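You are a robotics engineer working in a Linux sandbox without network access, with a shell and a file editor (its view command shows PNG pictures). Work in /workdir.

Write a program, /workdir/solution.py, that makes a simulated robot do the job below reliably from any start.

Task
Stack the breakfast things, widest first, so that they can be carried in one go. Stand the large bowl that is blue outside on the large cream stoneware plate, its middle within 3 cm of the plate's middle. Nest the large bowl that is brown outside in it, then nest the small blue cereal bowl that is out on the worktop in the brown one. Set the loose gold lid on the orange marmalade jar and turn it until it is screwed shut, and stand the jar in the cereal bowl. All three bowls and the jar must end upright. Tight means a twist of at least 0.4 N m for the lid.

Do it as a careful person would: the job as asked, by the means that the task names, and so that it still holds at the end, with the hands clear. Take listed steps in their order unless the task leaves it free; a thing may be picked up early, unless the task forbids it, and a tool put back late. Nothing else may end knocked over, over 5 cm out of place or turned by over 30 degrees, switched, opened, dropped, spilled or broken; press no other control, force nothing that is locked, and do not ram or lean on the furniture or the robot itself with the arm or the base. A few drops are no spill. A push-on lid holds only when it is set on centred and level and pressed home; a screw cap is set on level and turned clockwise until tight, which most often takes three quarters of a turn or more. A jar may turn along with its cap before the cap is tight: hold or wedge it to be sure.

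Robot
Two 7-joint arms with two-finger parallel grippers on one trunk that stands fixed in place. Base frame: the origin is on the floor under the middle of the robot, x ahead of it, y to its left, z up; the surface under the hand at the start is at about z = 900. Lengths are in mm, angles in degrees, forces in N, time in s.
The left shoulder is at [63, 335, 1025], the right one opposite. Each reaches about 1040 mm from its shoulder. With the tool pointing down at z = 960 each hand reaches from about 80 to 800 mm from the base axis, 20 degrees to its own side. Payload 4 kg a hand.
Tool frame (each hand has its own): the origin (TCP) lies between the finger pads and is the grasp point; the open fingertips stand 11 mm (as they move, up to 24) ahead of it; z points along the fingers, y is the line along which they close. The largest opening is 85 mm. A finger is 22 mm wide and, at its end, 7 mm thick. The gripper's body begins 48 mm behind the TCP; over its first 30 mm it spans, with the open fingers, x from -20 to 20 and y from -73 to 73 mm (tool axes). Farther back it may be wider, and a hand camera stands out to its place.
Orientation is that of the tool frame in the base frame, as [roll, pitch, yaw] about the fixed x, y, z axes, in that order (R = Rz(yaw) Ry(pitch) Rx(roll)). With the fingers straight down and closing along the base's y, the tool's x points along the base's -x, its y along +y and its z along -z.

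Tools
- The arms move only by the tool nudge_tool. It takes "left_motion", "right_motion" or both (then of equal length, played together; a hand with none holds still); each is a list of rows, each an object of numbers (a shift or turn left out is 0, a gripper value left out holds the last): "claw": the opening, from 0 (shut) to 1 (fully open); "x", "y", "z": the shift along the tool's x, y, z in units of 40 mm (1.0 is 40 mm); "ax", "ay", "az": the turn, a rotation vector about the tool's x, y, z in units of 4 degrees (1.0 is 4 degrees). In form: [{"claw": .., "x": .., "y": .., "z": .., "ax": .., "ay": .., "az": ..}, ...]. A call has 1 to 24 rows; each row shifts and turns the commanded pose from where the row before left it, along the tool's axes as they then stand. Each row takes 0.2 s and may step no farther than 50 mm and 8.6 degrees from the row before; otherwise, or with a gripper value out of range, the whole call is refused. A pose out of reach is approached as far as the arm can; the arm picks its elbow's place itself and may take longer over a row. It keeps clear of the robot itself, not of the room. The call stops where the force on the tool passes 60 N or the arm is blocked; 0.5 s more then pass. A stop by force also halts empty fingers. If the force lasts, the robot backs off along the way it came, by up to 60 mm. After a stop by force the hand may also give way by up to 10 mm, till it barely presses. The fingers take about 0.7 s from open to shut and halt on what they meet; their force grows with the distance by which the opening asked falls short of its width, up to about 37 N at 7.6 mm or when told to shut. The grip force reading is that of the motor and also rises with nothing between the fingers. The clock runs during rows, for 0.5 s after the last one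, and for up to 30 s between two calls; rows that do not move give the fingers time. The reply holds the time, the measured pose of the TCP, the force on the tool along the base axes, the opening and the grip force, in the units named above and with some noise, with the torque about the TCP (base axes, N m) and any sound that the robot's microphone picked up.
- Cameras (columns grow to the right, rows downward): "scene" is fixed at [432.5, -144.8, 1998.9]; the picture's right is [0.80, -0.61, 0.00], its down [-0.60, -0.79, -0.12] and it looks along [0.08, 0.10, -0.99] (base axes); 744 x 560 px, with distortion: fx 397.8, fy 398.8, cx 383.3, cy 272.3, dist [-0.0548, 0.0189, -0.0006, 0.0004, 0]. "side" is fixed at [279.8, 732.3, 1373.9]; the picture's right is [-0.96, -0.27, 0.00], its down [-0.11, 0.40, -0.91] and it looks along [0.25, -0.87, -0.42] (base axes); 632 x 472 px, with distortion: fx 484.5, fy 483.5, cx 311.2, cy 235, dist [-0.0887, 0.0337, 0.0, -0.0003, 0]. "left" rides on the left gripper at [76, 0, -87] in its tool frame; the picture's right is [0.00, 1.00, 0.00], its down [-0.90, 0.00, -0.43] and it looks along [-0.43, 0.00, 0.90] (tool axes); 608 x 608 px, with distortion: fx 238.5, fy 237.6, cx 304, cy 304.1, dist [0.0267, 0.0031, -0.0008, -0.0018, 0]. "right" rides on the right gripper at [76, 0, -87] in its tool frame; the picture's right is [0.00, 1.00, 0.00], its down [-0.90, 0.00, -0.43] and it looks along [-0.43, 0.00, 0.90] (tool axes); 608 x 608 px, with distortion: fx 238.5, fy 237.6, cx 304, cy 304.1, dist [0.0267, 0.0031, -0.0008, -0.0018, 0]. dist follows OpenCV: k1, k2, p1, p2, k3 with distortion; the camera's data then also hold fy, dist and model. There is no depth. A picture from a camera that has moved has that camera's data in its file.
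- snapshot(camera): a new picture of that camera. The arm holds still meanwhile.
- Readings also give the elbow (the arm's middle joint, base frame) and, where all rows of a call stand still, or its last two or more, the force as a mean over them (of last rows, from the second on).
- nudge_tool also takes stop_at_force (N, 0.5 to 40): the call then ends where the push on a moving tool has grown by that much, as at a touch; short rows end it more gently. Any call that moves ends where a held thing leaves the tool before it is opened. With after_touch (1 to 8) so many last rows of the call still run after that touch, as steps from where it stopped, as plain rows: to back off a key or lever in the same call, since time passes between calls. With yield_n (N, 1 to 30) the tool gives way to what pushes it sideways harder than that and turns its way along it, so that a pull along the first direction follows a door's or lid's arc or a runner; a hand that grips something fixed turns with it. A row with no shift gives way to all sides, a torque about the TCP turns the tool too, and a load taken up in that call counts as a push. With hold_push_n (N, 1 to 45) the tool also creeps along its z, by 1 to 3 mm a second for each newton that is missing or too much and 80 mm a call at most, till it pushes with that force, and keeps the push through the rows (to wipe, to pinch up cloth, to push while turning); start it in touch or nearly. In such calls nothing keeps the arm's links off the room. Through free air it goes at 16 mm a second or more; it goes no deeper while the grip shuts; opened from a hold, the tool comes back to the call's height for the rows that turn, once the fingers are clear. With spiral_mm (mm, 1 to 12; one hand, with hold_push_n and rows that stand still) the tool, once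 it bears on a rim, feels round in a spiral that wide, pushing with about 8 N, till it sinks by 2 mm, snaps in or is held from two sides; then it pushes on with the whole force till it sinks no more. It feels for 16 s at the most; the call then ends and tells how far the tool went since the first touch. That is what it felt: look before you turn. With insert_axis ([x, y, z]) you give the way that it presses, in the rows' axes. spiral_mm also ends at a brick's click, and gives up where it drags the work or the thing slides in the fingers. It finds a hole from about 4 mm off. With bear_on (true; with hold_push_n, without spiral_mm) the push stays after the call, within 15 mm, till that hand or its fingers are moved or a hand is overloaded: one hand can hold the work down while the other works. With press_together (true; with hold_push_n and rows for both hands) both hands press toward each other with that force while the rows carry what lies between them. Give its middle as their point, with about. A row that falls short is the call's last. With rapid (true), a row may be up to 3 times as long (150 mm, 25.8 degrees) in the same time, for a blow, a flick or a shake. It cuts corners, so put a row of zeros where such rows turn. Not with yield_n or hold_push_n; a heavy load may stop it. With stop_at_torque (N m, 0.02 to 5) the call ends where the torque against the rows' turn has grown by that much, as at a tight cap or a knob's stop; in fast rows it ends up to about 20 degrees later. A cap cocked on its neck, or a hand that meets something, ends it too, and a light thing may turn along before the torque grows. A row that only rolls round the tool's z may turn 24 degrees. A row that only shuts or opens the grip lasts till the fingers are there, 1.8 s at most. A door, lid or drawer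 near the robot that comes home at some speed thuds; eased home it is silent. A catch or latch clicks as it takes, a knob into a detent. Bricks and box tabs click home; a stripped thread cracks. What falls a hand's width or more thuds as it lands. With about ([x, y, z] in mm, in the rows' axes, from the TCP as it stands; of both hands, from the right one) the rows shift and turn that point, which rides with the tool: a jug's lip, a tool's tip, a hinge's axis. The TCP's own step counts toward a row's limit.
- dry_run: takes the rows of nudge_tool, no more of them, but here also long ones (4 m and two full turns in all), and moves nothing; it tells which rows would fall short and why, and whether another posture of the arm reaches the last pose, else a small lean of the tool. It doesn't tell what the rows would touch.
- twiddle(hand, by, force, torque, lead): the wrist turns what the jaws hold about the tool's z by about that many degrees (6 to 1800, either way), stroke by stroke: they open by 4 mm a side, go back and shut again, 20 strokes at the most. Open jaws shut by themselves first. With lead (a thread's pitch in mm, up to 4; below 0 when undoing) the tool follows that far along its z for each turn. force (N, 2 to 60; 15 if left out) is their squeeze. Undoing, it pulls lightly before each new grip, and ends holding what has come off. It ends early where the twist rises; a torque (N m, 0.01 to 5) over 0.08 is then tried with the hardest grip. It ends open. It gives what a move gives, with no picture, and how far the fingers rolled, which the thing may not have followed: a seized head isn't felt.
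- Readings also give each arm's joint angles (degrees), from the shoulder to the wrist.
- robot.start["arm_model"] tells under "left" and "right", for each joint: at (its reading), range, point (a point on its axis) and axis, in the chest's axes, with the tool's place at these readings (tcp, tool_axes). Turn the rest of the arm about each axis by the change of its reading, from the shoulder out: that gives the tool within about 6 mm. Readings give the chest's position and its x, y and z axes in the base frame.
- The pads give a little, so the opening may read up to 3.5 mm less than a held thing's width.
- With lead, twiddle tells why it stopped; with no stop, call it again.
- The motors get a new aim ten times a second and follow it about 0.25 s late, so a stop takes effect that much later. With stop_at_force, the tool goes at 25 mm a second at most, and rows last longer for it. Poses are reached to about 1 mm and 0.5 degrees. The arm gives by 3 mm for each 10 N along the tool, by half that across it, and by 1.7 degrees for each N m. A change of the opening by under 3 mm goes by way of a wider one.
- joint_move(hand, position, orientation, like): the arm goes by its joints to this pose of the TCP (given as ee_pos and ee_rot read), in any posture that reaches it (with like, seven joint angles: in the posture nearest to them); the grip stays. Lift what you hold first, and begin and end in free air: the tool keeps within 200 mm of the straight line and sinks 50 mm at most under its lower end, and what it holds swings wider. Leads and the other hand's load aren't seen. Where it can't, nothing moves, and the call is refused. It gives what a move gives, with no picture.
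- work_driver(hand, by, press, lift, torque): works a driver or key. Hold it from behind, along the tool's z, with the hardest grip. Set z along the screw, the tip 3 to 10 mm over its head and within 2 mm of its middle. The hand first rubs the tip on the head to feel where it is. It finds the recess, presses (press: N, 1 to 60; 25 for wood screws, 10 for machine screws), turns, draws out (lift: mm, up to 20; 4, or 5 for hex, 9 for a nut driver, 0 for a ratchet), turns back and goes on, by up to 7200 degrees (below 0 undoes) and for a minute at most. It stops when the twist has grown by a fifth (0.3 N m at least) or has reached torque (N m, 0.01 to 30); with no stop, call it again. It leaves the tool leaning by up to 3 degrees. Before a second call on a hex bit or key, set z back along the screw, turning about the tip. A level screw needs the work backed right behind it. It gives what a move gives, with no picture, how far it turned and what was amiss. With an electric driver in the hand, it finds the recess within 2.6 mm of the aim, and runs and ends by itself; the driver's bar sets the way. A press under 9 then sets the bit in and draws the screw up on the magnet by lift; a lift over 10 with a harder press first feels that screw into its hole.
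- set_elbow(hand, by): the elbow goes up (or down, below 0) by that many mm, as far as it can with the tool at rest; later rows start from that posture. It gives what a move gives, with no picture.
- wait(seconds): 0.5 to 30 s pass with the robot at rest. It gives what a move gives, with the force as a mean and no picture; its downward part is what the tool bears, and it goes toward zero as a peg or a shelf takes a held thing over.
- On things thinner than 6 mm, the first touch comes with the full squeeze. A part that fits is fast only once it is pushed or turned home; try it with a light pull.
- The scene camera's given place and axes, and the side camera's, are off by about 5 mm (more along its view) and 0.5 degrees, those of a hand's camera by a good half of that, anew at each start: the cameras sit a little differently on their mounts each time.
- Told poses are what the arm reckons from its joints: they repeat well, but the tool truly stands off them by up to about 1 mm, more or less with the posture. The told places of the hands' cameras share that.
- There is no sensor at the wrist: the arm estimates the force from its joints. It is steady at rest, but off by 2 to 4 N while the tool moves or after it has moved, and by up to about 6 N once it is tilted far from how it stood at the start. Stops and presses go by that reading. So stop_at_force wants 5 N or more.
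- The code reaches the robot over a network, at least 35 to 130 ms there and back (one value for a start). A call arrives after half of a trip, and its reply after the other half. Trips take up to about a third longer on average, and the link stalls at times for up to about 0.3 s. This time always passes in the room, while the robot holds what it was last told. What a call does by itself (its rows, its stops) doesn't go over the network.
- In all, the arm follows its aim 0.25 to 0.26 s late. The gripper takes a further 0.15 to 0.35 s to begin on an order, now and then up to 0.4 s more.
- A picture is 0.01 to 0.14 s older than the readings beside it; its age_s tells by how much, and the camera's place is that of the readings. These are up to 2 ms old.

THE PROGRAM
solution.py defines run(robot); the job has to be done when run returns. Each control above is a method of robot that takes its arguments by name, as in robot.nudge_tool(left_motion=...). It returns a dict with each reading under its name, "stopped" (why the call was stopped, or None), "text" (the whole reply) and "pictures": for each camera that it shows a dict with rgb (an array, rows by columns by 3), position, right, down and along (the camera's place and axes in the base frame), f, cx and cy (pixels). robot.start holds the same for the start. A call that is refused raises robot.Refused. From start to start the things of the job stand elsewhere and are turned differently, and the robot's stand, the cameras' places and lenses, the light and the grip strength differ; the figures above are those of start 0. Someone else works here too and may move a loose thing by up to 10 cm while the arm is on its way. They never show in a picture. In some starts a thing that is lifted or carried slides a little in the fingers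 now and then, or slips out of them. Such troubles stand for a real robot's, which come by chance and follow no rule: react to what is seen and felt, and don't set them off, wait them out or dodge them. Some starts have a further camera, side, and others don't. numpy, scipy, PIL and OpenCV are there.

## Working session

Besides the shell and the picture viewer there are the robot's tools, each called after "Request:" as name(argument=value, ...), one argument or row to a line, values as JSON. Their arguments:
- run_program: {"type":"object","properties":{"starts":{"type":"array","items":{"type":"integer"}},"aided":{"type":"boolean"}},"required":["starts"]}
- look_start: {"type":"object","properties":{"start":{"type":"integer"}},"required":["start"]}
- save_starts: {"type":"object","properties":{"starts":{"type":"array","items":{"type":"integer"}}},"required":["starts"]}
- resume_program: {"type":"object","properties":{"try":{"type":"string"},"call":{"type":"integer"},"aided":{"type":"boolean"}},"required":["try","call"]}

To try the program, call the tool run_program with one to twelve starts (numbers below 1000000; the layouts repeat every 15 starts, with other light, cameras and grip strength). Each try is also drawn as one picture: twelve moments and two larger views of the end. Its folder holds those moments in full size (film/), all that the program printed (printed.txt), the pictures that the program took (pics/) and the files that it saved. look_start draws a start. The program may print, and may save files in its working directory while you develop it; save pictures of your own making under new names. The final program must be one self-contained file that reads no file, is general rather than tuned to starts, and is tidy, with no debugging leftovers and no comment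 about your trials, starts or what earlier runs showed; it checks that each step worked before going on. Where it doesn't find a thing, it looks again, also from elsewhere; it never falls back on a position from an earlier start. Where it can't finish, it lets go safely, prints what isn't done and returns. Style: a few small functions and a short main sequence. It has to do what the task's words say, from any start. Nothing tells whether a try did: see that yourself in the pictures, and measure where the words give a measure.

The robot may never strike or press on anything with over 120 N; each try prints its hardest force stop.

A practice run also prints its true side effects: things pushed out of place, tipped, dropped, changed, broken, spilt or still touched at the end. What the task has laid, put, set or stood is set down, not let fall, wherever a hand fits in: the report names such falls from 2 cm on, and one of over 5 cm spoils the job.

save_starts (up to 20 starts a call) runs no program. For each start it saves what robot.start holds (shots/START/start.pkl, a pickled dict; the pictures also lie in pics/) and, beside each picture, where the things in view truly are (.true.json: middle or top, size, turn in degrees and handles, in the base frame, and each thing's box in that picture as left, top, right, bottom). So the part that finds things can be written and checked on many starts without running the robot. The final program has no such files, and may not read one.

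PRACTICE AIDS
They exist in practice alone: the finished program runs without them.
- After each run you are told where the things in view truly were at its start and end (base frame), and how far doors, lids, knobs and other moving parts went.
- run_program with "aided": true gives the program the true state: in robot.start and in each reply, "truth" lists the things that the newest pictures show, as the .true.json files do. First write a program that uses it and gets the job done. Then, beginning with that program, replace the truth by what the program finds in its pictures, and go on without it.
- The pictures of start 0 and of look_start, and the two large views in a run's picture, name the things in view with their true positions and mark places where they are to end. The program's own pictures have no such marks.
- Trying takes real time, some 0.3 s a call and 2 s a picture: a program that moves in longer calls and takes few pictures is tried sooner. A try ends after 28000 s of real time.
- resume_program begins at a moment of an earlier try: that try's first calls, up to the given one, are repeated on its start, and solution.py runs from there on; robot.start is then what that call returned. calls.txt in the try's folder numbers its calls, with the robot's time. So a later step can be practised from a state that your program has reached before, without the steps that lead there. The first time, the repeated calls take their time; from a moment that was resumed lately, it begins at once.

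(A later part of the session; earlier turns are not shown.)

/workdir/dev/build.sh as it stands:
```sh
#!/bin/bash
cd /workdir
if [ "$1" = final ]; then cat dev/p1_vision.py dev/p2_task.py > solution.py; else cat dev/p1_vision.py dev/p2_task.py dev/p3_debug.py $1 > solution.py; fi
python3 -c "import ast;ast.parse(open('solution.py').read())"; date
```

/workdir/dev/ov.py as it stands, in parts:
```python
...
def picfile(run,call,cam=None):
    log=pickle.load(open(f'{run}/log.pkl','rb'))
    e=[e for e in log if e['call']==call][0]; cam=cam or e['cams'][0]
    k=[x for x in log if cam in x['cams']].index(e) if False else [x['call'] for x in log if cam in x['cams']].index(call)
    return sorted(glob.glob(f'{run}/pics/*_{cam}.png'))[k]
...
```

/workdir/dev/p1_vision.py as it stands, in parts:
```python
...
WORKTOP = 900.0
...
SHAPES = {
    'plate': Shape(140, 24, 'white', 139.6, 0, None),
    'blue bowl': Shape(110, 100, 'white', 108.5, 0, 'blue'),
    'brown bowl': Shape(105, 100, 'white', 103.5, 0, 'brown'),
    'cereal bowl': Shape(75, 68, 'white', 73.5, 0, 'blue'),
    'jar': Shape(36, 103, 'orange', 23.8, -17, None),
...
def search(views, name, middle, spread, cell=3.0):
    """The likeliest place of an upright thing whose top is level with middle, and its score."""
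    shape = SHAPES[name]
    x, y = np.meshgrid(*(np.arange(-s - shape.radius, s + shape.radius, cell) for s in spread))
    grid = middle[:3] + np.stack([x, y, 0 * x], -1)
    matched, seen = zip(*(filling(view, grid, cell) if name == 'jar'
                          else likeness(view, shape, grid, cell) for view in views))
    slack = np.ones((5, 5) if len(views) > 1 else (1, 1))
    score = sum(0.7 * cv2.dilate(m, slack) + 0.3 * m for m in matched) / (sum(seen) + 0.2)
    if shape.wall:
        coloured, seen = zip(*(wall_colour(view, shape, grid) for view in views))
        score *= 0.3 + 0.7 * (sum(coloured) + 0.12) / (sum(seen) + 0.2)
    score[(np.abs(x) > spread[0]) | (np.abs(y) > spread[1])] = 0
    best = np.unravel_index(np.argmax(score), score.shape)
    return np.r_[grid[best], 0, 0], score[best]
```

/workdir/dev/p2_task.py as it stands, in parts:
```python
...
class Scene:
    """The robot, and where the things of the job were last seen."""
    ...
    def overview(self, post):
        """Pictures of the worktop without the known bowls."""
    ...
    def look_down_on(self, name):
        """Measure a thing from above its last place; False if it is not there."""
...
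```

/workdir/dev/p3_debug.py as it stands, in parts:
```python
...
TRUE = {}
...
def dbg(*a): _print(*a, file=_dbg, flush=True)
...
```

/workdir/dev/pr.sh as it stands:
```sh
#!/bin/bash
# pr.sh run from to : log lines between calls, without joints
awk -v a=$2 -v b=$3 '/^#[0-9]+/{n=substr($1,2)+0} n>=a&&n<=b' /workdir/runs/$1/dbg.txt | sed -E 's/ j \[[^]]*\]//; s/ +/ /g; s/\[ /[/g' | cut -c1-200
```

View /workdir/tmp/ov.png

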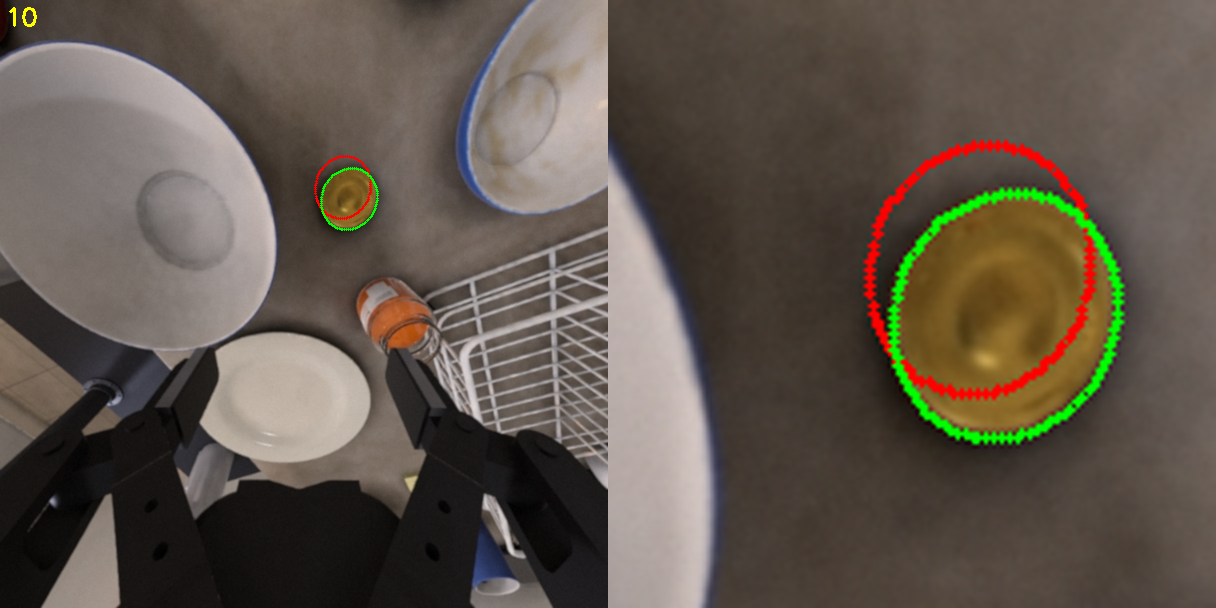

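Request:
run_program(
  starts=[26,47,48,49,50,51,52,53,54,55,56,57],
  aided=true,
)

```text
start 26: the program ran to its end; ended at 305 s after 217 calls; force stops 0; side effects: none; picture: runs/031_start26/film.png
truly, at the start (base frame, mm): serving bowl middle [415.0, 149.0, 950.0], turned -83.0 degrees; large stoneware plate middle [433.0, -158.0, 912.0], turned -177.0 degrees; serving bowl middle [399.0, -437.0, 950.0], turned 98.0 degrees; serving bowl top [415.0, 149.0, 908.0], turned -83.0 degrees; cereal bowl middle [821.0, 94.0, 934.0], turned -177.0 degrees; serving bowl brown top [399.0, -437.0, 908.0], turned 98.0 degrees; orange marmalade jar middle [630.0, -10.0, 951.0], turned -90.0 degrees; dirty bowl top [821.0, 94.0, 908.0], turned -177.0 degrees; lid middle [630.0, 130.0, 907.0], turned -90.0 degrees; mug middle [400.0, 382.0, 947.0], turned -90.0 degrees
truly, at the end (base frame, mm): serving bowl middle [415.0, 149.0, 950.0], turned -83.0 degrees; large stoneware plate middle [433.0, -158.0, 912.0], turned -177.0 degrees; serving bowl middle [429.0, -168.0, 958.0], turned -170.0 degrees; serving bowl top [415.0, 149.0, 908.0], turned -83.0 degrees; cereal bowl middle [821.0, 94.0, 934.0], turned -177.0 degrees; serving bowl brown top [429.0, -168.0, 916.0], turned -170.0 degrees; orange marmalade jar middle [630.0, -10.0, 951.0], turned -90.0 degrees; dirty bowl top [821.0, 94.0, 908.0], turned -177.0 degrees; mug middle [400.0, 382.0, 947.0], turned -90.0 degrees; sink plug middle [580.0, 445.0, 914.0], turned -90.0 degrees; notepad middle [597.0, -470.0, 904.0], turned -90.0 degrees
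truly, parts that move: wall cupboard light button slides from 0 (shut) to 2 (open) mm: -0 at the start, -0 to -0 on the way, -0 at the end
Trouble: the brown bowl is not where it was
Trouble: the brown bowl is nowhere to be seen
Trouble: the brown bowl is nowhere to be seen
Trouble: the brown bowl is nowhere to be seen
Trouble: the brown bowl is nowhere to be seen
Trouble: the brown bowl is nowhere to be seen
Trouble: the brown bowl is nowhere to be seen
Not done: nest the brown bowl in the blue one; nest the cereal bowl in the brown one; bring the jar within reach of both hands; set the lid on the jar; screw the lid tight; stand the jar in the cereal bowl

start 47: the program ran to its end; ended at 423 s after 275 calls; force stops 0; side effects: none; picture: runs/031_start47/film.png
truly, at the start (base frame, mm): serving bowl middle [470.0, 270.0, 950.0], turned -90.0 degrees; large stoneware plate middle [490.0, 0.0, 912.0], turned -90.0 degrees; serving bowl middle [470.0, -280.0, 950.0], turned -90.0 degrees; serving bowl top [470.0, 270.0, 908.0], turned -90.0 degrees; cereal bowl middle [808.0, 250.0, 934.0], turned 93.0 degrees; serving bowl brown top [470.0, -280.0, 908.0], turned -90.0 degrees; orange marmalade jar middle [680.0, 90.0, 951.0], turned -90.0 degrees; dirty bowl top [808.0, 250.0, 908.0], turned 93.0 degrees; mug middle [450.0, 482.0, 947.0], turned -90.0 degrees
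truly, at the end (base frame, mm): serving bowl middle [489.0, -1.0, 958.0], turned -93.0 degrees; large stoneware plate middle [490.0, 0.0, 912.0], turned -90.0 degrees; serving bowl middle [488.0, -2.0, 985.0], turned -68.0 degrees; serving bowl top [489.0, -1.0, 916.0], turned -93.0 degrees; cereal bowl middle [488.0, 1.0, 977.0], turned 50.0 degrees; serving bowl brown top [487.0, -2.0, 943.0], turned -68.0 degrees; orange marmalade jar middle [488.0, 2.0, 1003.0], turned -91.0 degrees; dirty bowl top [487.0, 1.0, 951.0], turned 50.0 degrees; mug middle [450.0, 482.0, 947.0], turned -90.0 degrees; lid middle [490.0, 2.0, 1051.0], turned 2.0 degrees; notepad middle [647.0, -370.0, 904.0], turned -90.0 degrees; dish brush middle [450.0, -650.0, 920.0], turned -90.0 degrees; sink plug middle [630.0, 545.0, 914.0], turned -90.0 degrees
truly, parts that move: washing-up liquid flip lid turns from 0 (shut) to 150 (open) degrees: -0 at the start, -0 to -0 on the way, -0 at the end; spray bottle trigger turns from 0 (shut) to 20 (open) degrees: -0 at the start, -0 to -0 on the way, -0 at the end
Trouble: the cereal bowl does not sit well in the fingers
All done.

start 48: the program ran to its end; ended at 374 s after 219 calls; force stops 0; side effects: none; picture: runs/031_start48/film.png
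truly, at the start (base frame, mm): serving bowl middle [340.0, 183.0, 950.0], turned -95.0 degrees; large stoneware plate middle [390.0, -100.0, 912.0], turned -90.0 degrees; serving bowl middle [364.0, -439.0, 950.0], turned 95.0 degrees; serving bowl top [340.0, 183.0, 908.0], turned -95.0 degrees; cereal bowl middle [775.0, 120.0, 934.0], turned -90.0 degrees; serving bowl brown top [364.0, -439.0, 908.0], turned 95.0 degrees; orange marmalade jar middle [580.0, -10.0, 951.0], turned -90.0 degrees; dirty bowl top [775.0, 120.0, 908.0], turned -90.0 degrees; lid middle [580.0, 130.0, 907.0], turned -90.0 degrees; mug middle [350.0, 382.0, 947.0], turned -90.0 degrees
truly, at the end (base frame, mm): serving bowl middle [391.0, -95.0, 958.0], turned -146.0 degrees; large stoneware plate middle [390.0, -100.0, 912.0], turned -90.0 degrees; serving bowl middle [391.0, -96.0, 982.0], turned 116.0 degrees; cereal bowl middle [388.0, -93.0, 974.0], turned -110.0 degrees; serving bowl brown top [390.0, -96.0, 940.0], turned 116.0 degrees; orange marmalade jar middle [388.0, -92.0, 1000.0], turned -90.0 degrees; dirty bowl top [388.0, -93.0, 948.0], turned -110.0 degrees; mug middle [350.0, 382.0, 947.0], turned -90.0 degrees; lid middle [389.0, -92.0, 1048.0], turned 2.0 degrees; sink plug middle [530.0, 445.0, 914.0], turned -90.0 degrees; notepad middle [547.0, -470.0, 904.0], turned -90.0 degrees; sponge middle [652.0, 363.0, 916.0]; mug middle [575.0, -640.0, 947.0], turned -120.0 degrees; block of cheese middle [672.0, -499.0, 924.0], turned -70.0 degrees
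truly, parts that move: washing-up liquid flip lid turns from 0 (shut) to 150 (open) degrees: -0 at the start, -0 to -0 on the way, -0 at the end; spray bottle trigger turns from 0 (shut) to 20 (open) degrees: -0 at the start, -0 to -0 on the way, -0 at the end
All done.

start 49: the program ran to its end; ended at 358 s after 225 calls; force stops 0; side effects: none; picture: runs/031_start49/film.png
truly, at the start (base frame, mm): serving bowl middle [470.0, 220.0, 950.0], turned -90.0 degrees; large stoneware plate middle [468.0, -63.0, 912.0], turned 88.0 degrees; serving bowl middle [450.0, -415.0, 950.0], turned -176.0 degrees; serving bowl top [470.0, 220.0, 908.0], turned -90.0 degrees; cereal bowl middle [850.0, 154.0, 934.0], turned 162.0 degrees; serving bowl brown top [450.0, -415.0, 908.0], turned -176.0 degrees; orange marmalade jar middle [680.0, 40.0, 951.0], turned -90.0 degrees; dirty bowl top [850.0, 154.0, 908.0], turned 162.0 degrees; mug middle [450.0, 432.0, 947.0], turned -90.0 degrees
truly, at the end (base frame, mm): serving bowl middle [469.0, -58.0, 958.0], turned -95.0 degrees; large stoneware plate middle [468.0, -63.0, 912.0], turned 88.0 degrees; serving bowl middle [468.0, -59.0, 981.0], turned -154.0 degrees; cereal bowl middle [466.0, -60.0, 973.0], turned 154.0 degrees; serving bowl brown top [467.0, -60.0, 939.0], turned -154.0 degrees; orange marmalade jar middle [466.0, -59.0, 998.0], turned -91.0 degrees; dirty bowl top [466.0, -61.0, 947.0], turned 154.0 degrees; mug middle [450.0, 432.0, 947.0], turned -90.0 degrees; lid middle [467.0, -58.0, 1046.0], turned 8.0 degrees; notepad middle [647.0, -420.0, 904.0], turned -90.0 degrees; sink plug middle [630.0, 495.0, 914.0], turned -90.0 degrees
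truly, parts that move: spray bottle trigger turns from 0 (shut) to 20 (open) degrees: -0 at the start, -0 to -0 on the way, -0 at the end; washing-up liquid flip lid turns from 0 (shut) to 150 (open) degrees: -0 at the start, -0 to -0 on the way, -0 at the end; wall cupboard light button slides from 0 (shut) to 2 (open) mm: -0 at the start, -0 to -0 on the way, -0 at the end
All done.

start 50: the program ran to its end; ended at 367 s after 225 calls; force stops 0; side effects: none; picture: runs/031_start50/film.png
truly, at the start (base frame, mm): serving bowl middle [359.0, 234.0, 950.0], turned 92.0 degrees; large stoneware plate middle [390.0, -50.0, 912.0], turned -90.0 degrees; serving bowl middle [339.0, -441.0, 950.0], turned -97.0 degrees; serving bowl top [359.0, 234.0, 908.0], turned 92.0 degrees; cereal bowl middle [730.0, 181.0, 934.0], turned 12.0 degrees; serving bowl brown top [339.0, -441.0, 908.0], turned -97.0 degrees; orange marmalade jar middle [580.0, 40.0, 951.0], turned -90.0 degrees; dirty bowl top [730.0, 181.0, 908.0], turned 12.0 degrees; lid middle [580.0, 180.0, 907.0], turned -90.0 degrees; mug middle [350.0, 432.0, 947.0], turned -90.0 degrees; notepad middle [547.0, -420.0, 904.0], turned -90.0 degrees
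truly, at the end (base frame, mm): serving bowl middle [389.0, -45.0, 958.0], turned 29.0 degrees; large stoneware plate middle [390.0, -50.0, 912.0], turned -90.0 degrees; serving bowl middle [389.0, -45.0, 983.0], turned -74.0 degrees; cereal bowl middle [388.0, -43.0, 975.0], turned -10.0 degrees; serving bowl brown top [388.0, -46.0, 941.0], turned -74.0 degrees; orange marmalade jar middle [388.0, -43.0, 1000.0], turned -93.0 degrees; dirty bowl top [388.0, -43.0, 949.0], turned -10.0 degrees; mug middle [350.0, 432.0, 947.0], turned -90.0 degrees; lid middle [388.0, -43.0, 1048.0], turned -1.0 degrees; notepad middle [547.0, -420.0, 904.0], turned -90.0 degrees; sink plug middle [530.0, 495.0, 914.0], turned -90.0 degrees; mug middle [575.0, -590.0, 947.0], turned -120.0 degrees; sponge middle [652.0, 413.0, 916.0]; block of cheese middle [673.0, -449.0, 924.0], turned -70.0 degrees; saucer middle [672.0, -447.0, 910.0], turned -90.0 degrees
truly, parts that move: washing-up liquid flip lid turns from 0 (shut) to 150 (open) degrees: -0 at the start, -0 to -0 on the way, -0 at the end; spray bottle trigger turns from 0 (shut) to 20 (open) degrees: -0 at the start, -0 to -0 on the way, -0 at the end
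All done.

start 51: the program ran to its end; ended at 375 s after 223 calls; force stops 0; side effects: none; picture: runs/031_start51/film.png
truly, at the start (base frame, mm): serving bowl middle [420.0, 220.0, 950.0], turned -90.0 degrees; large stoneware plate middle [440.0, -50.0, 912.0], turned -90.0 degrees; serving bowl middle [387.0, -353.0, 950.0], turned 156.0 degrees; serving bowl top [420.0, 220.0, 908.0], turned -90.0 degrees; cereal bowl middle [801.0, 180.0, 934.0], turned -12.0 degrees; serving bowl brown top [387.0, -353.0, 908.0], turned 156.0 degrees; orange marmalade jar middle [630.0, 40.0, 951.0], turned -90.0 degrees; dirty bowl top [801.0, 180.0, 908.0], turned -12.0 degrees; mug middle [400.0, 432.0, 947.0], turned -90.0 degrees; lid middle [630.0, 180.0, 907.0], turned -90.0 degrees
truly, at the end (base frame, mm): serving bowl middle [441.0, -47.0, 958.0], turned -140.0 degrees; large stoneware plate middle [440.0, -50.0, 912.0], turned -90.0 degrees; serving bowl middle [441.0, -48.0, 983.0], turned 163.0 degrees; serving bowl top [441.0, -47.0, 916.0], turned -140.0 degrees; cereal bowl middle [440.0, -47.0, 975.0], turned -31.0 degrees; serving bowl brown top [441.0, -48.0, 941.0], turned 163.0 degrees; orange marmalade jar middle [441.0, -47.0, 1000.0], turned -92.0 degrees; dirty bowl top [440.0, -48.0, 949.0], turned -31.0 degrees; mug middle [400.0, 432.0, 947.0], turned -90.0 degrees; lid middle [441.0, -47.0, 1048.0], turned 3.0 degrees; notepad middle [597.0, -420.0, 904.0], turned -90.0 degrees; sink plug middle [580.0, 495.0, 914.0], turned -90.0 degrees; mug middle [625.0, -590.0, 947.0], turned -120.0 degrees
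truly, parts that move: washing-up liquid flip lid turns from 0 (shut) to 150 (open) degrees: -0 at the start, -0 to -0 on the way, -0 at the end; spray bottle trigger turns from 0 (shut) to 20 (open) degrees: -0 at the start, -0 to -0 on the way, -0 at the end
All done.

start 52: the program ran to its end; ended at 364 s after 227 calls; force stops 0; side effects: none; picture: runs/031_start52/film.png
truly, at the start (base frame, mm): serving bowl middle [420.0, 220.0, 950.0], turned -90.0 degrees; large stoneware plate middle [440.0, -50.0, 912.0], turned -90.0 degrees; serving bowl middle [375.0, -347.0, 950.0], turned -174.0 degrees; serving bowl top [420.0, 220.0, 908.0], turned -90.0 degrees; cereal bowl middle [788.0, 169.0, 934.0], turned 80.0 degrees; serving bowl brown top [375.0, -347.0, 908.0], turned -174.0 degrees; orange marmalade jar middle [630.0, 40.0, 951.0], turned -90.0 degrees; dirty bowl top [788.0, 169.0, 908.0], turned 80.0 degrees; mug middle [400.0, 432.0, 947.0], turned -90.0 degrees; lid middle [630.0, 180.0, 907.0], turned -90.0 degrees
truly, at the end (base frame, mm): serving bowl middle [443.0, -44.0, 958.0], turned -140.0 degrees; large stoneware plate middle [440.0, -50.0, 912.0], turned -90.0 degrees; serving bowl middle [437.0, -48.0, 987.0], turned -170.0 degrees; cereal bowl middle [437.0, -50.0, 979.0], turned 71.0 degrees; serving bowl brown top [436.0, -50.0, 945.0], turned -170.0 degrees; orange marmalade jar middle [438.0, -49.0, 1005.0], turned -90.0 degrees; dirty bowl top [436.0, -51.0, 953.0], turned 71.0 degrees; mug middle [400.0, 432.0, 947.0], turned -90.0 degrees; lid middle [440.0, -47.0, 1053.0], turned 1.0 degrees; notepad middle [597.0, -420.0, 904.0], turned -90.0 degrees; sink plug middle [580.0, 495.0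, 914.0], turned -90.0 degrees; mug middle [625.0, -590.0, 947.0], turned -120.0 degrees
truly, parts that move: washing-up liquid flip lid turns from 0 (shut) to 150 (open) degrees: -0 at the start, -0 to -0 on the way, -0 at the end; spray bottle trigger turns from 0 (shut) to 20 (open) degrees: -0 at the start, -0 to -0 on the way, -0 at the end
All done.

start 53: the program ran to its end; ended at 372 s after 229 calls; force stops 0; side effects: none; picture: runs/031_start53/film.png
truly, at the start (base frame, mm): serving bowl middle [377.0, 232.0, 950.0], turned -88.0 degrees; large stoneware plate middle [440.0, -50.0, 912.0], turned -90.0 degrees; serving bowl middle [405.0, -319.0, 950.0], turned 7.0 degrees; serving bowl top [377.0, 232.0, 908.0], turned -88.0 degrees; cereal bowl middle [790.0, 158.0, 934.0], turned 21.0 degrees; serving bowl brown top [405.0, -319.0, 908.0], turned 7.0 degrees; orange marmalade jar middle [630.0, 40.0, 951.0], turned -90.0 degrees; dirty bowl top [790.0, 158.0, 908.0], turned 21.0 degrees; mug middle [400.0, 432.0, 947.0], turned -90.0 degrees; lid middle [630.0, 180.0, 907.0], turned -90.0 degrees
truly, at the end (base frame, mm): serving bowl middle [439.0, -49.0, 958.0], turned -151.0 degrees; large stoneware plate middle [440.0, -50.0, 912.0], turned -90.0 degrees; serving bowl middle [439.0, -49.0, 980.0], turned 8.0 degrees; cereal bowl middle [438.0, -48.0, 972.0], turned 3.0 degrees; serving bowl brown top [438.0, -50.0, 938.0], turned 8.0 degrees; orange marmalade jar middle [439.0, -47.0, 998.0], turned -90.0 degrees; dirty bowl top [437.0, -48.0, 946.0], turned 3.0 degrees; mug middle [400.0, 432.0, 947.0], turned -90.0 degrees; lid middle [439.0, -47.0, 1046.0], turned 6.0 degrees; notepad middle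 [597.0, -420.0, 904.0], turned -90.0 degrees; sink plug middle [580.0, 495.0, 914.0], turned -90.0 degrees; mug middle [625.0, -590.0, 947.0], turned -120.0 degrees
truly, parts that move: spray bottle trigger turns from 0 (shut) to 20 (open) degrees: -0 at the start, -0 to -0 on the way, -0 at the end; wall cupboard light button slides from 0 (shut) to 2 (open) mm: -0 at the start, -0 to -0 on the way, -0 at the end; washing-up liquid flip lid turns from 0 (shut) to 150 (open) degrees: -0 at the start, -0 to -0 on the way, -0 at the end
All done.

start 54: the program ran to its end; ended at 360 s after 224 calls; force stops 0; side effects: none; picture: runs/031_start54/film.png
truly, at the start (base frame, mm): serving bowl middle [398.0, 225.0, 950.0], turned -96.0 degrees; large stoneware plate middle [390.0, -50.0, 912.0], turned -90.0 degrees; serving bowl middle [354.0, -373.0, 950.0], turned -86.0 degrees; serving bowl top [398.0, 225.0, 908.0], turned -96.0 degrees; cereal bowl middle [748.0, 157.0, 934.0], turned 170.0 degrees; serving bowl brown top [354.0, -373.0, 908.0], turned -86.0 degrees; orange marmalade jar middle [591.0, 274.0, 951.0], turned 2.0 degrees; dirty bowl top [748.0, 157.0, 908.0], turned 170.0 degrees; mug middle [350.0, 432.0, 947.0], turned -90.0 degrees; lid middle [580.0, 180.0, 907.0], turned -90.0 degrees
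truly, at the end (base frame, mm): serving bowl middle [389.0, -49.0, 958.0], turned -152.0 degrees; large stoneware plate middle [390.0, -50.0, 912.0], turned -90.0 degrees; serving bowl middle [389.0, -49.0, 986.0], turned -79.0 degrees; cereal bowl middle [387.0, -47.0, 978.0], turned 150.0 degrees; serving bowl brown top [388.0, -49.0, 944.0], turned -79.0 degrees; orange marmalade jar middle [387.0, -47.0, 1004.0], turned -1.0 degrees; dirty bowl top [387.0, -47.0, 952.0], turned 150.0 degrees; mug middle [350.0, 432.0, 947.0], turned -90.0 degrees; lid middle [388.0, -47.0, 1052.0], turned 2.0 degrees; notepad middle [547.0, -420.0, 904.0], turned -90.0 degrees; sink plug middle [530.0, 495.0, 914.0], turned -90.0 degrees; mug middle [575.0, -590.0, 947.0], turned -120.0 degrees; sponge middle [652.0, 413.0, 916.0]; block of cheese middle [673.0, -449.0, 924.0], turned -70.0 degrees; saucer middle [672.0, -447.0, 910.0], turned -90.0 degrees
truly, parts that move: washing-up liquid flip lid turns from 0 (shut) to 150 (open) degrees: -0 at the start, -0 to -0 on the way, -0 at the end; spray bottle trigger turns from 0 (shut) to 20 (open) degrees: -0 at the start, -0 to -0 on the way, -0 at the end; top drawer slides from 0 (shut) to 575 (open) mm: 0 at the start, 0 to 0 on the way, 0 at the end
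All done.

start 55: the program ran to its end; ended at 376 s after 231 calls; force stops 0; side effects: none; picture: runs/031_start55/film.png
truly, at the start (base frame, mm): serving bowl middle [370.0, 220.0, 950.0], turned -90.0 degrees; large stoneware plate middle [390.0, -50.0, 912.0], turned -90.0 degrees; serving bowl middle [367.0, -397.0, 950.0], turned -97.0 degrees; serving bowl top [370.0, 220.0, 908.0], turned -90.0 degrees; cereal bowl middle [745.0, 163.0, 934.0], turned -122.0 degrees; serving bowl brown top [367.0, -397.0, 908.0], turned -97.0 degrees; orange marmalade jar middle [580.0, 40.0, 951.0], turned -90.0 degrees; dirty bowl top [745.0, 163.0, 908.0], turned -122.0 degrees; mug middle [350.0, 432.0, 947.0], turned -90.0 degrees; lid middle [580.0, 180.0, 907.0], turned -90.0 degrees; wall cupboard light button middle [711.0, 10.0, 1406.0], slid to -0.0 (shut 0.0, open 2.0)
truly, at the end (base frame, mm): serving bowl middle [391.0, -51.0, 958.0], turned -148.0 degrees; large stoneware plate middle [390.0, -50.0, 912.0], turned -90.0 degrees; serving bowl middle [391.0, -51.0, 983.0], turned -85.0 degrees; serving bowl top [391.0, -51.0, 916.0], turned -148.0 degrees; cereal bowl middle [389.0, -48.0, 975.0], turned -147.0 degrees; serving bowl brown top [390.0, -51.0, 941.0], turned -85.0 degrees; orange marmalade jar middle [389.0, -48.0, 1001.0], turned -104.0 degrees; dirty bowl top [389.0, -48.0, 949.0], turned -147.0 degrees; mug middle [350.0, 432.0, 947.0], turned -90.0 degrees; lid middle [390.0, -48.0, 1049.0], turned 11.0 degrees; notepad middle [547.0, -420.0, 904.0], turned -90.0 degrees; sink plug middle [530.0, 495.0, 914.0], turned -90.0 degrees; mug middle [575.0, -590.0, 947.0], turned -120.0 degrees; sponge middle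 [652.0, 413.0, 916.0]; block of cheese middle [672.0, -449.0, 924.0], turned -70.0 degrees; saucer middle [672.0, -447.0, 910.0], turned -90.0 degrees
truly, parts that move: wall cupboard light button slides from 0 (shut) to 2 (open) mm: -0 at the start, -0 to -0 on the way, -0 at the end; washing-up liquid flip lid turns from 0 (shut) to 150 (open) degrees: -0 at the start, -0 to -0 on the way, -0 at the end; spray bottle trigger turns from 0 (shut) to 20 (open) degrees: -0 at the start, -0 to -0 on the way, -0 at the end
Trouble: the jar is not in the fingers
All done.

start 56: the program ran to its end; ended at 372 s after 229 calls; force stops 0; side effects: none; picture: runs/031_start56/film.png
truly, at the start (base frame, mm): serving bowl middle [415.0, 149.0, 950.0], turned -83.0 degrees; large stoneware plate middle [433.0, -158.0, 912.0], turned -177.0 degrees; serving bowl middle [399.0, -437.0, 950.0], turned 98.0 degrees; serving bowl top [415.0, 149.0, 908.0], turned -83.0 degrees; cereal bowl middle [821.0, 94.0, 934.0], turned -177.0 degrees; serving bowl brown top [399.0, -437.0, 908.0], turned 98.0 degrees; orange marmalade jar middle [630.0, -10.0, 951.0], turned -90.0 degrees; dirty bowl top [821.0, 94.0, 908.0], turned -177.0 degrees; lid middle [630.0, 130.0, 907.0], turned -90.0 degrees; mug middle [400.0, 382.0, 947.0], turned -90.0 degrees
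truly, at the end (base frame, mm): serving bowl middle [436.0, -159.0, 958.0], turned -121.0 degrees; large stoneware plate middle [433.0, -158.0, 912.0], turned -177.0 degrees; serving bowl middle [436.0, -159.0, 981.0], turned 118.0 degrees; serving bowl top [436.0, -159.0, 916.0], turned -121.0 degrees; cereal bowl middle [430.0, -154.0, 973.0], turned 164.0 degrees; serving bowl brown top [436.0, -159.0, 939.0], turned 118.0 degrees; orange marmalade jar middle [430.0, -155.0, 999.0], turned -90.0 degrees; dirty bowl top [430.0, -154.0, 947.0], turned 164.0 degrees; mug middle [400.0, 382.0, 947.0], turned -90.0 degrees; lid middle [430.0, -155.0, 1047.0], turned 6.0 degrees; sink plug middle [580.0, 445.0, 914.0], turned -90.0 degrees; notepad middle [597.0, -470.0, 904.0], turned -90.0 degrees
truly, parts that move: spray bottle trigger turns from 0 (shut) to 20 (open) degrees: -0 at the start, -0 to -0 on the way, -0 at the end; washing-up liquid flip lid turns from 0 (shut) to 150 (open) degrees: -0 at the start, -0 to -0 on the way, -0 at the end
All done.

start 57: the program ran to its end; ended at 360 s after 218 calls; force stops 0; side effects: none; picture: runs/031_start57/film.png
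truly, at the start (base frame, mm): serving bowl middle [370.0, 220.0, 950.0], turned -90.0 degrees; large stoneware plate middle [390.0, -50.0, 912.0], turned -90.0 degrees; serving bowl middle [334.0, -385.0, 950.0], turned -2.0 degrees; serving bowl top [370.0, 220.0, 908.0], turned -90.0 degrees; cereal bowl middle [709.0, 168.0, 934.0], turned 175.0 degrees; serving bowl brown top [334.0, -385.0, 908.0], turned -2.0 degrees; orange marmalade jar middle [580.0, 40.0, 951.0], turned -90.0 degrees; dirty bowl top [709.0, 168.0, 908.0], turned 175.0 degrees; lid middle [580.0, 180.0, 907.0], turned -90.0 degrees; mug middle [350.0, 432.0, 947.0], turned -90.0 degrees; notepad middle [547.0, -420.0, 904.0], turned -90.0 degrees
truly, at the end (base frame, mm): serving bowl middle [393.0, -51.0, 958.0], turned -147.0 degrees; large stoneware plate middle [390.0, -50.0, 912.0], turned -90.0 degrees; serving bowl middle [393.0, -51.0, 987.0], turned 1.0 degrees; cereal bowl middle [389.0, -49.0, 979.0], turned 170.0 degrees; serving bowl brown top [394.0, -51.0, 945.0], turned 1.0 degrees; orange marmalade jar middle [390.0, -48.0, 1004.0], turned -89.0 degrees; dirty bowl top [389.0, -49.0, 953.0], turned 170.0 degrees; mug middle [350.0, 432.0, 947.0], turned -90.0 degrees; lid middle [389.0, -48.0, 1052.0], turned 14.0 degrees; notepad middle [547.0, -420.0, 904.0], turned -90.0 degrees; sink plug middle [530.0, 495.0, 914.0], turned -90.0 degrees; mug middle [575.0, -590.0, 947.0], turned -120.0 degrees; sponge middle [652.0, 413.0, 916.0]; block of cheese middle [672.0, -449.0, 924.0], turned -70.0 degrees; saucer middle [672.0, -447.0, 910.0], turned -90.0 degrees
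truly, parts that move: washing-up liquid flip lid turns from 0 (shut) to 150 (open) degrees: -0 at the start, -0 to -0 on the way, -0 at the end; spray bottle trigger turns from 0 (shut) to 20 (open) degrees: -0 at the start, -0 to -0 on the way, -0 at the end
All done.
```

```bash
cd /workdir && dev/pr.sh 031_start26 0 22; head -7 runs/021_start26/dbg.txt | cut -c1-100; cat dev/ts.py; cat dev/util.py
```

```text
 S plate 3 [425. -168. 924.] 0.59
 S blue bowl 3 [416. 150. 1000.] 0.46
 S brown bowl 3 [379. -457. 1000.] 0.57
 S cereal bowl 3 [811. 83. 968.] 0.59
 S jar 3 [622. -13. 1003.] 0.67
 S lid 3 [621. 121. 914.] 0.73
#1 6.4 r move<travel [351.8 -261.8 1205.6] F [-0.6 -1. 0.4] Tz 0.12 o 85.1 0.1 
#2 11.8 r move<travel [360.8 -369.9 1219.2] F [-0.8 -1.2 -0.5] Tz 0.03 o 85.1 0.1 
#3 17.2 l move<travel [362. 234.3 1205.6] F [-1.4 1.2 -0.8] Tz -0.01 o 85.1 0.1 
#4 22.6 l move<travel [359.8 369.7 1220.5] F [0.1 -1.1 -1.5] Tz -0.13 o 85.1 0.1 
#5 snap left
#6 snap right
#7 snap scene
 S blue bowl 3 [389. -450. 1000.] 0.59
#8 25.4 r move<travel [226.2 -441.4 1109.8] F [0.2 -0.8 -1.2] Tz 0.08 o 85.1 0.0 
#9 26.4 r move<travel [228.3 -440.7 1110.3] F [0.2 -1.1 -1.3] Tz 0.06 o 85.1 0.1 
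#10 snap right
 S blue bowl 1 [405. -434. 1000.] 0.41
 M blue bowl [389. -450. 1000. 0. 0.] -> [405.3 -432.2 990.8 0.7 0. ] seen 0.39 match 1.00 n27 TRUE [415 149 950] top 1000.0 tilt 0 yaw -83.0
#11 31.0 r move<travel [314.6 -325.2 1109.7] F [-0.6 -1. -0.5] Tz 0.17 o 46.4 0.1 
#12 32.8 r move<travel [314. -324.9 1035.1] F [-1. -1.3 -1.2] Tz 0.22 o 46.0 0.0 
#13 snap right
 S blue bowl 1 [413.3 -450.2 990.8] 0.18
 M blue bowl [405.3 -432.2 990.8 0.7 0. ] -> [406.9 -440.2 996.4 0.1 -0.2] seen 0.81 match 1.00 n1 TRUE [415 149 950] top 1000.0 tilt 0 yaw -83.0
#14 34.0 r move<travel [316.3 -331.9 1040. ] F [-0.6 -0.6 -0.7] Tz 0.12 o 46.4 0.0 
#15 snap right
 S blue bowl 1 [406.9 -440.2 996.4] 0.28
 M blue bowl [406.9 -440.2 996.4 0.1 -0.2] -> [407. -440.2 996. 0.1 -0.3] seen 0.83 match 1.00 n1 TRUE [415 149 950] top 1000.0 tilt 0 yaw -83.0
#16 35.2 r move<pick_up [322.3 -340.2 1020.4] F [-0.8 -0.2 -0.2] Tz 0.17 o 46.4 0.1 
#17 39.1 r feel<<genexpr> [345.5 -367. 957.7] F [-0.9 0.5 -1.1] Tz 0.1 o 46.0 0.1 
#18 41.2 r grip<pick_up [346.5 -366.6 956.8] F [0.3 -0.8 -1.7] Tz 0.06 o 14.4 21.1 
#19 42.5 r move<carry [345.9 -366.4 978.2] F [-0.6 -1.8 -6.8] Tz 0.09 o 14.4 20.2 
#20 snap right
 H blue bowl [406.3 -439.5 1018.4 -0.5 -0.5] -> [409. -437.8 1021.7 -1.5 -1.1] seen 0.28 match 0.94 n33 TRUE [415 149 950] top 1000.0 tilt 0 yaw -83.0
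#21 45.5 r move<carry [345.8 -366. 1003.5] F [-0.3 -0.9 -7.7] Tz 0.1 o 14.4 21.0 
#22 snap right
 H blue bowl [408.6 -437.2 1047.9 -1.7 -1.5] -> [407.9 -437.4 1048.1 -1.8 -1.4] seen 0.28 match 0.91 n33 TRUE [415 149 950] top 1000.0 tilt 0 yaw -83.0
    S plate 3 [ 425. -168.  924.] 0.59
    S blue bowl 3 [ 416.  150. 1000.] 0.46
    S brown bowl 3 [ 379. -457. 1000.] 0.57
    S cereal bowl 3 [811.  83. 968.] 0.59
    S jar 3 [ 622.  -13. 1003.] 0.67
    S lid 3 [939. 211. 914.] 0.77
#1 6.3 r move<travel [ 352.3 -261.7 1205.6] F [-0.7 -0.7  0. ] Tz 0.15 o 85.1 0.1 j [19, -6, 6, 83, 
# start search: score at the true place against the best score elsewhere
import sys; sys.path.insert(0,'dev')
from util import load,truth
from multiprocessing import Pool
src=open('dev/p1_vision.py').read()+open('dev/p2_task.py').read()
src=src.replace("    best = np.unravel_index(","    LAST[name]=(grid,score)\n    best = np.unravel_index(")
LAST={}
exec(src)
np.set_printoptions(precision=2,suppress=True,linewidth=200)
class R: pass
def one(n):
    r=R(); r.start=load(n); sc=Scene(r); T=truth(n); out={}
    for name,(grid,score) in LAST.items():
        t=T.get(name.split()[0])
        if t is None: out[name]=(n,None); continue
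        d=np.hypot(*(grid[...,:2]-t[:2]).transpose(2,0,1)); near=d<45
        a=np.unravel_index(np.argmax(score*near),score.shape); b=np.unravel_index(np.argmax(score*~near),score.shape)
        out[name]=(n,round(float(score[a]),2),round(float(score[b]),2),int(d[a]),grid[b][:2].astype(int).tolist(),t[:2].astype(int).tolist())
    out['mount']=(n,[h.mount is not None for h in sc.hands])
    return out
if __name__=='__main__':
    res=Pool(4).map(one,range(int(sys.argv[1]),int(sys.argv[2])))
    print('no mount',[r['mount'] for r in res if not all(r['mount'][1])])
    for name in res[0]:
        if name=='mount': continue
        L=[r[name] for r in res if r[name][1] is not None]
        print(name,len(L),'true',np.percentile([l[1] for l in L],[0,10,50]),'false',np.percentile([l[2] for l in L],[50,90,100]),'maxerr',max(l[3] for l in L))
        for l in sorted(L,key=lambda l:l[1]-l[2])[:4]: print('   ',l)
import pickle, json, glob, cv2, numpy as np
def load(s): return pickle.load(open(f'/workdir/shots/{s}/start.pkl','rb'))
def name_of(o):
    if 'centre' not in o: return None
    n=o['name']
    if n=='serving bowl': return 'blue' if max(o['size'][:2])>215 else 'brown'
    return {'large stoneware plate':'plate','cereal bowl':'cereal','orange marmalade jar':'jar','lid':'lid'}.get(n,n)
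def truth(s):
    T={}
    for f in glob.glob(f'/workdir/shots/{s}/pics/*.true.json'):
        for o in json.load(open(f))['things']:
            if name_of(o): T[name_of(o)]=np.array(o['centre'])
    return T
def project(pic,P):
    P=np.asarray(P,float)
    d=P-np.array(pic['position'])
    z=d@np.array(pic['along']); x=d@np.array(pic['right'])/z; y=d@np.array(pic['down'])/z
    k1,k2,p1,p2,k3=pic['dist']; r=x*x+y*y; g=1+r*(k1+r*(k2+r*k3))
    return np.stack([pic['f']*(x*g+2*p1*x*y+p2*(r+2*x*x))+pic['cx'],pic['fy']*(y*g+p1*(r+2*y*y)+2*p2*x*y)+pic['cy']],-1)
def circ(c,r,z,n=90):
    a=np.linspace(0,2*np.pi,n,endpoint=False)
    return np.stack([c[0]+r*np.cos(a),c[1]+r*np.sin(a),np.full(n,z)],1)
def crop(pic,P,half,out=450,curves=()):
    u,v=project(pic,P); k=out/(2*half)
    M=np.array([[k,0,out/2-k*u],[0,k,out/2-k*v]])
    im=cv2.warpAffine(np.ascontiguousarray(pic['rgb'][...,::-1]),M,(out,out),flags=cv2.INTER_CUBIC)
    for C in curves:
        for q in project(pic,C):
            q=M@[q[0],q[1],1]
            if abs(q).max()<5000: cv2.circle(im,(int(round(q[0])),int(round(q[1]))),1,(0,255,0),-1)
    return im
def readpic(png):
    p=json.load(open(png[:-4]+'.json')); p['rgb']=cv2.imread(png)[...,::-1].copy()
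    for k in('position','right','down','along','dist'): p[k]=np.array(p[k],float)
    return p
```

```bash
cd /workdir && python3 -c "
import cv2,numpy as np
r='runs/031_start26/pics/000_'
a=[cv2.imread(r+c+'.png') for c in ('scene','left','right')]
a=[cv2.resize(i,(int(i.shape[1]*560/i.shape[0]),560)) for i in a]
cv2.imwrite('tmp/ov.png',np.hstack(a))"
```

```text
(no output)
```

View /workdir/tmp/ov.png

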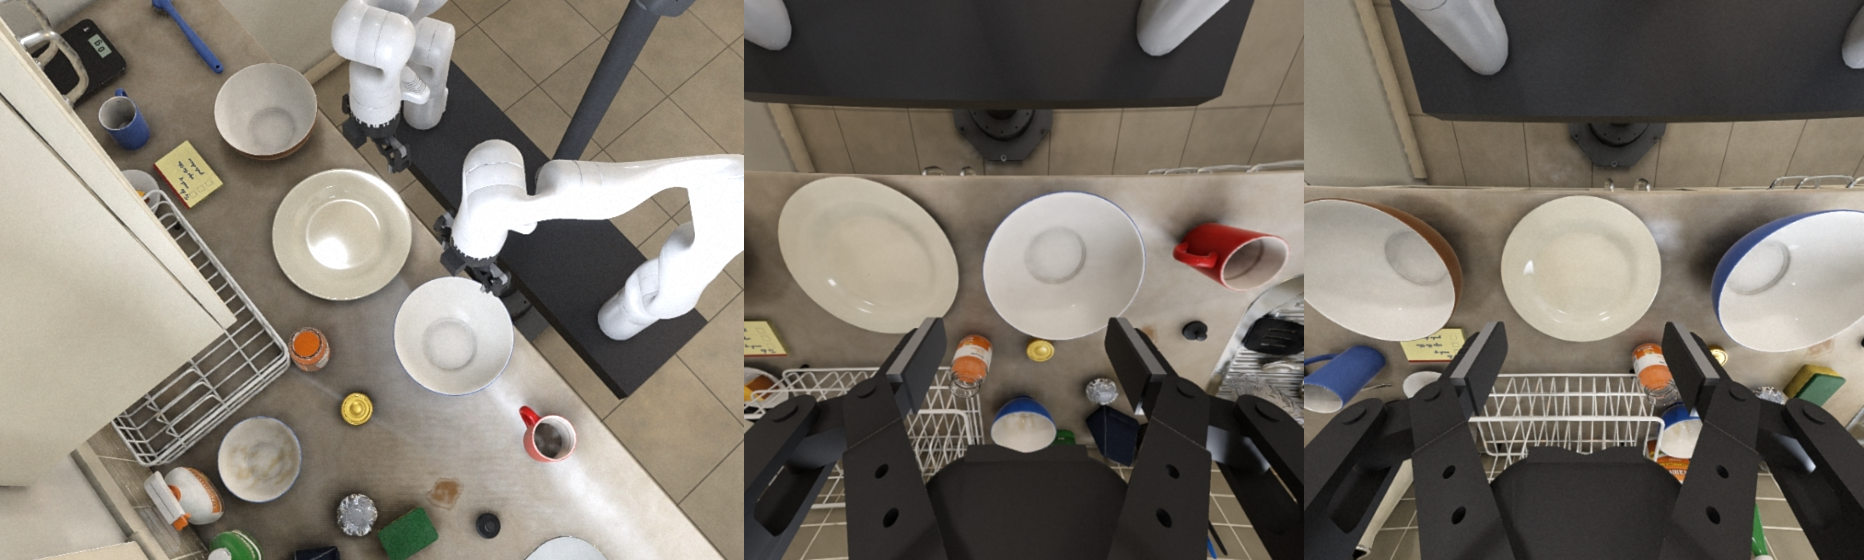

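```bash
cd /workdir && ls runs/031_start26/pics | head -20; python3 dev/ts.py 0 80; sed 's/(sum(coloured) + 0.12)/(sum(coloured) + 0.0)/' dev/p1_vision.py > tmp/p1_alt.py; sed 's#dev/p1_vision.py#tmp/p1_alt.py#' dev/ts.py > tmp/ts_alt.py; python3 tmp/ts_alt.py 0 80 | grep -A4 bowl
```

```text
000_left.json
000_left.png
000_right.json
000_right.png
000_scene.json
000_scene.png
000_side.json
000_side.png
009_left.json
009_left.png
010_right.json
010_right.png
011_scene.json
011_scene.png
014_right.json
014_right.png
018_right.json
018_right.png
020_right.json
020_right.png
no mount []
plate 80 true [0.59 0.76 0.85] false [0.33 0.38 0.45] maxerr 12
    (26, 0.59, 0.36, 12, [752, 543], [433, -158])
    (64, 0.59, 0.32, 3, [980, 615], [468, -63])
    (31, 0.73, 0.37, 6, [803, 147], [427, -60])
    (36, 0.68, 0.32, 12, [461, 240], [440, -50])
blue bowl 80 true [0.46 0.65 0.74] false [0.3  0.39 0.48] maxerr 12
    (26, 0.46, 0.29, 1, [404, -102], [415, 149])
    (9, 0.63, 0.41, 6, [338, -372], [398, 225])
    (69, 0.57, 0.32, 3, [362, -12], [398, 225])
    (64, 0.54, 0.29, 12, [827, 186], [470, 220])
brown bowl 80 true [0.38 0.57 0.73] false [0.25 0.3  0.34] maxerr 28
    (29, 0.41, 0.3, 17, [730, 476], [394, -396])
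    (70, 0.38, 0.24, 4, [703, -535], [367, -397])
    (52, 0.5, 0.29, 2, [391, -76], [375, -347])
    (36, 0.5, 0.26, 25, [397, -73], [387, -353])
cereal bowl 80 true [0.56 0.66 0.8 ] false [0.31 0.42 0.51] maxerr 21
    (4, 0.57, 0.5, 7, [895, -529], [850, 154])
    (53, 0.74, 0.51, 12, [826, -532], [790, 158])
    (64, 0.56, 0.31, 21, [901, 512], [850, 154])
    (60, 0.71, 0.45, 4, [844, -574], [821, 100])
jar 80 true [0.29 0.56 0.73] false [0.15 0.31 0.48] maxerr 15
    (69, 0.29, 0.31, 7, [865, 140], [591, 274])
    (72, 0.7, 0.48, 7, [865, 125], [580, 40])
    (66, 0.58, 0.34, 9, [922, 125], [630, 40])
    (54, 0.61, 0.37, 2, [868, 140], [591, 274])
lid 72 true [0.6  0.7  0.85] false [0.47 0.52 0.63] maxerr 18
    (1, 0.63, 0.51, 8, [732, -452], [630, 180])
    (31, 0.6, 0.48, 7, [603, -440], [630, 180])
    (46, 0.62, 0.48, 5, [714, -482], [630, 180])
    (79, 0.75, 0.58, 5, [780, -449], [680, 180])
blue bowl 80 true [0.42 0.6  0.69] false [0.24 0.29 0.36] maxerr 12
    (26, 0.42, 0.25, 1, [812, 126], [415, 149])
    (64, 0.5, 0.27, 12, [827, 186], [470, 220])
    (69, 0.53, 0.21, 3, [761, 189], [398, 225])
    (36, 0.6, 0.27, 11, [797, 177], [420, 220])
brown bowl 80 true [0.21 0.47 0.68] false [0.19 0.23 0.32] maxerr 28
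    (52, 0.21, 0.18, 2, [421, 218], [375, -347])
    (57, 0.22, 0.18, 8, [370, 218], [334, -385])
    (67, 0.23, 0.17, 4, [421, 218], [375, -347])
    (6, 0.28, 0.2, 9, [643, -490], [387, -353])
cereal bowl 80 true [0.24 0.62 0.74] false [0.26 0.32 0.4 ] maxerr 21
    (17, 0.24, 0.21, 3, [688, -532], [808, 250])
    (64, 0.52, 0.25, 21, [871, 194], [850, 154])
    (4, 0.53, 0.23, 9, [457, 200], [850, 154])
    (21, 0.72, 0.4, 4, [823, 224], [801, 180])
```

```bash
cd /workdir && python3 -c "
import sys; sys.path.insert(0,'dev')
from ov import *
r='runs/031_start26'
a=[cv2.imread(picfile(r,c)) for c in (7,5,6)]
a=[cv2.resize(i,(int(i.shape[1]*560/i.shape[0]),560)) for i in a]
cv2.imwrite('tmp/ov.png',np.hstack(a))"
```

```text
(no output)
```

View /workdir/tmp/ov.png

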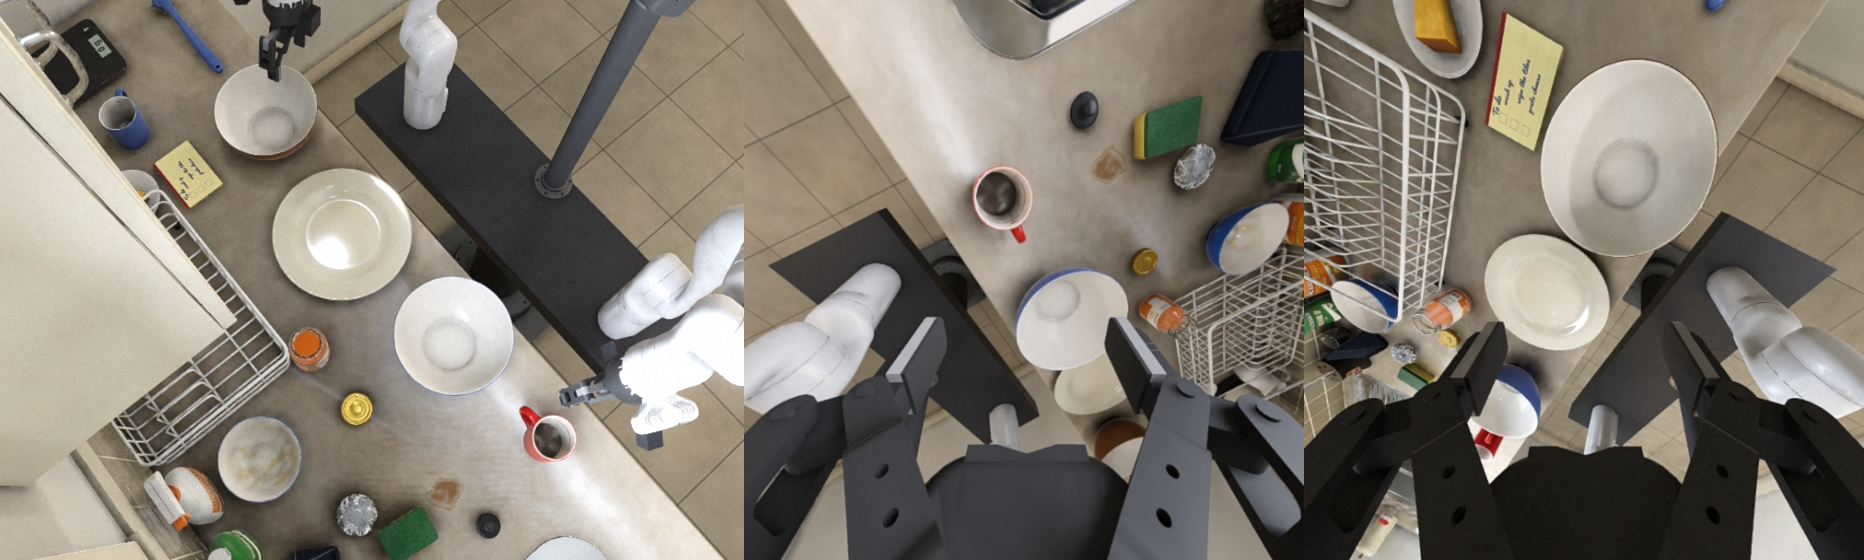

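```bash
cd /workdir && cat > dev/x2.py <<'EOF'

def _run(robot):
    scene = Scene(robot)
    scene.lost = set(scene.places)
    for post in ((360, 370), (480, 220), (300, 480)):
        scene.overview(post)
    T = {n: np.r_[o['centre'][:2], WORKTOP + SHAPES[n].height, 0, 0] for n, o in TRUE.items()}
    scene.places.update({n: p + [12, -12, 0, 0, 0] for n, p in T.items()})
    out = []
    for n in T:
        ok = scene.look_down_on(n)
        out.append(f'{n[:3]} {int(ok)} {np.round(scene.places[n][:3] - T[n][:3]).astype(int).tolist()}')
    dbg('LD', '; '.join(out))
EOF
dev/build.sh dev/x2.py
```

```text
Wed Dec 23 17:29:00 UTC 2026
```

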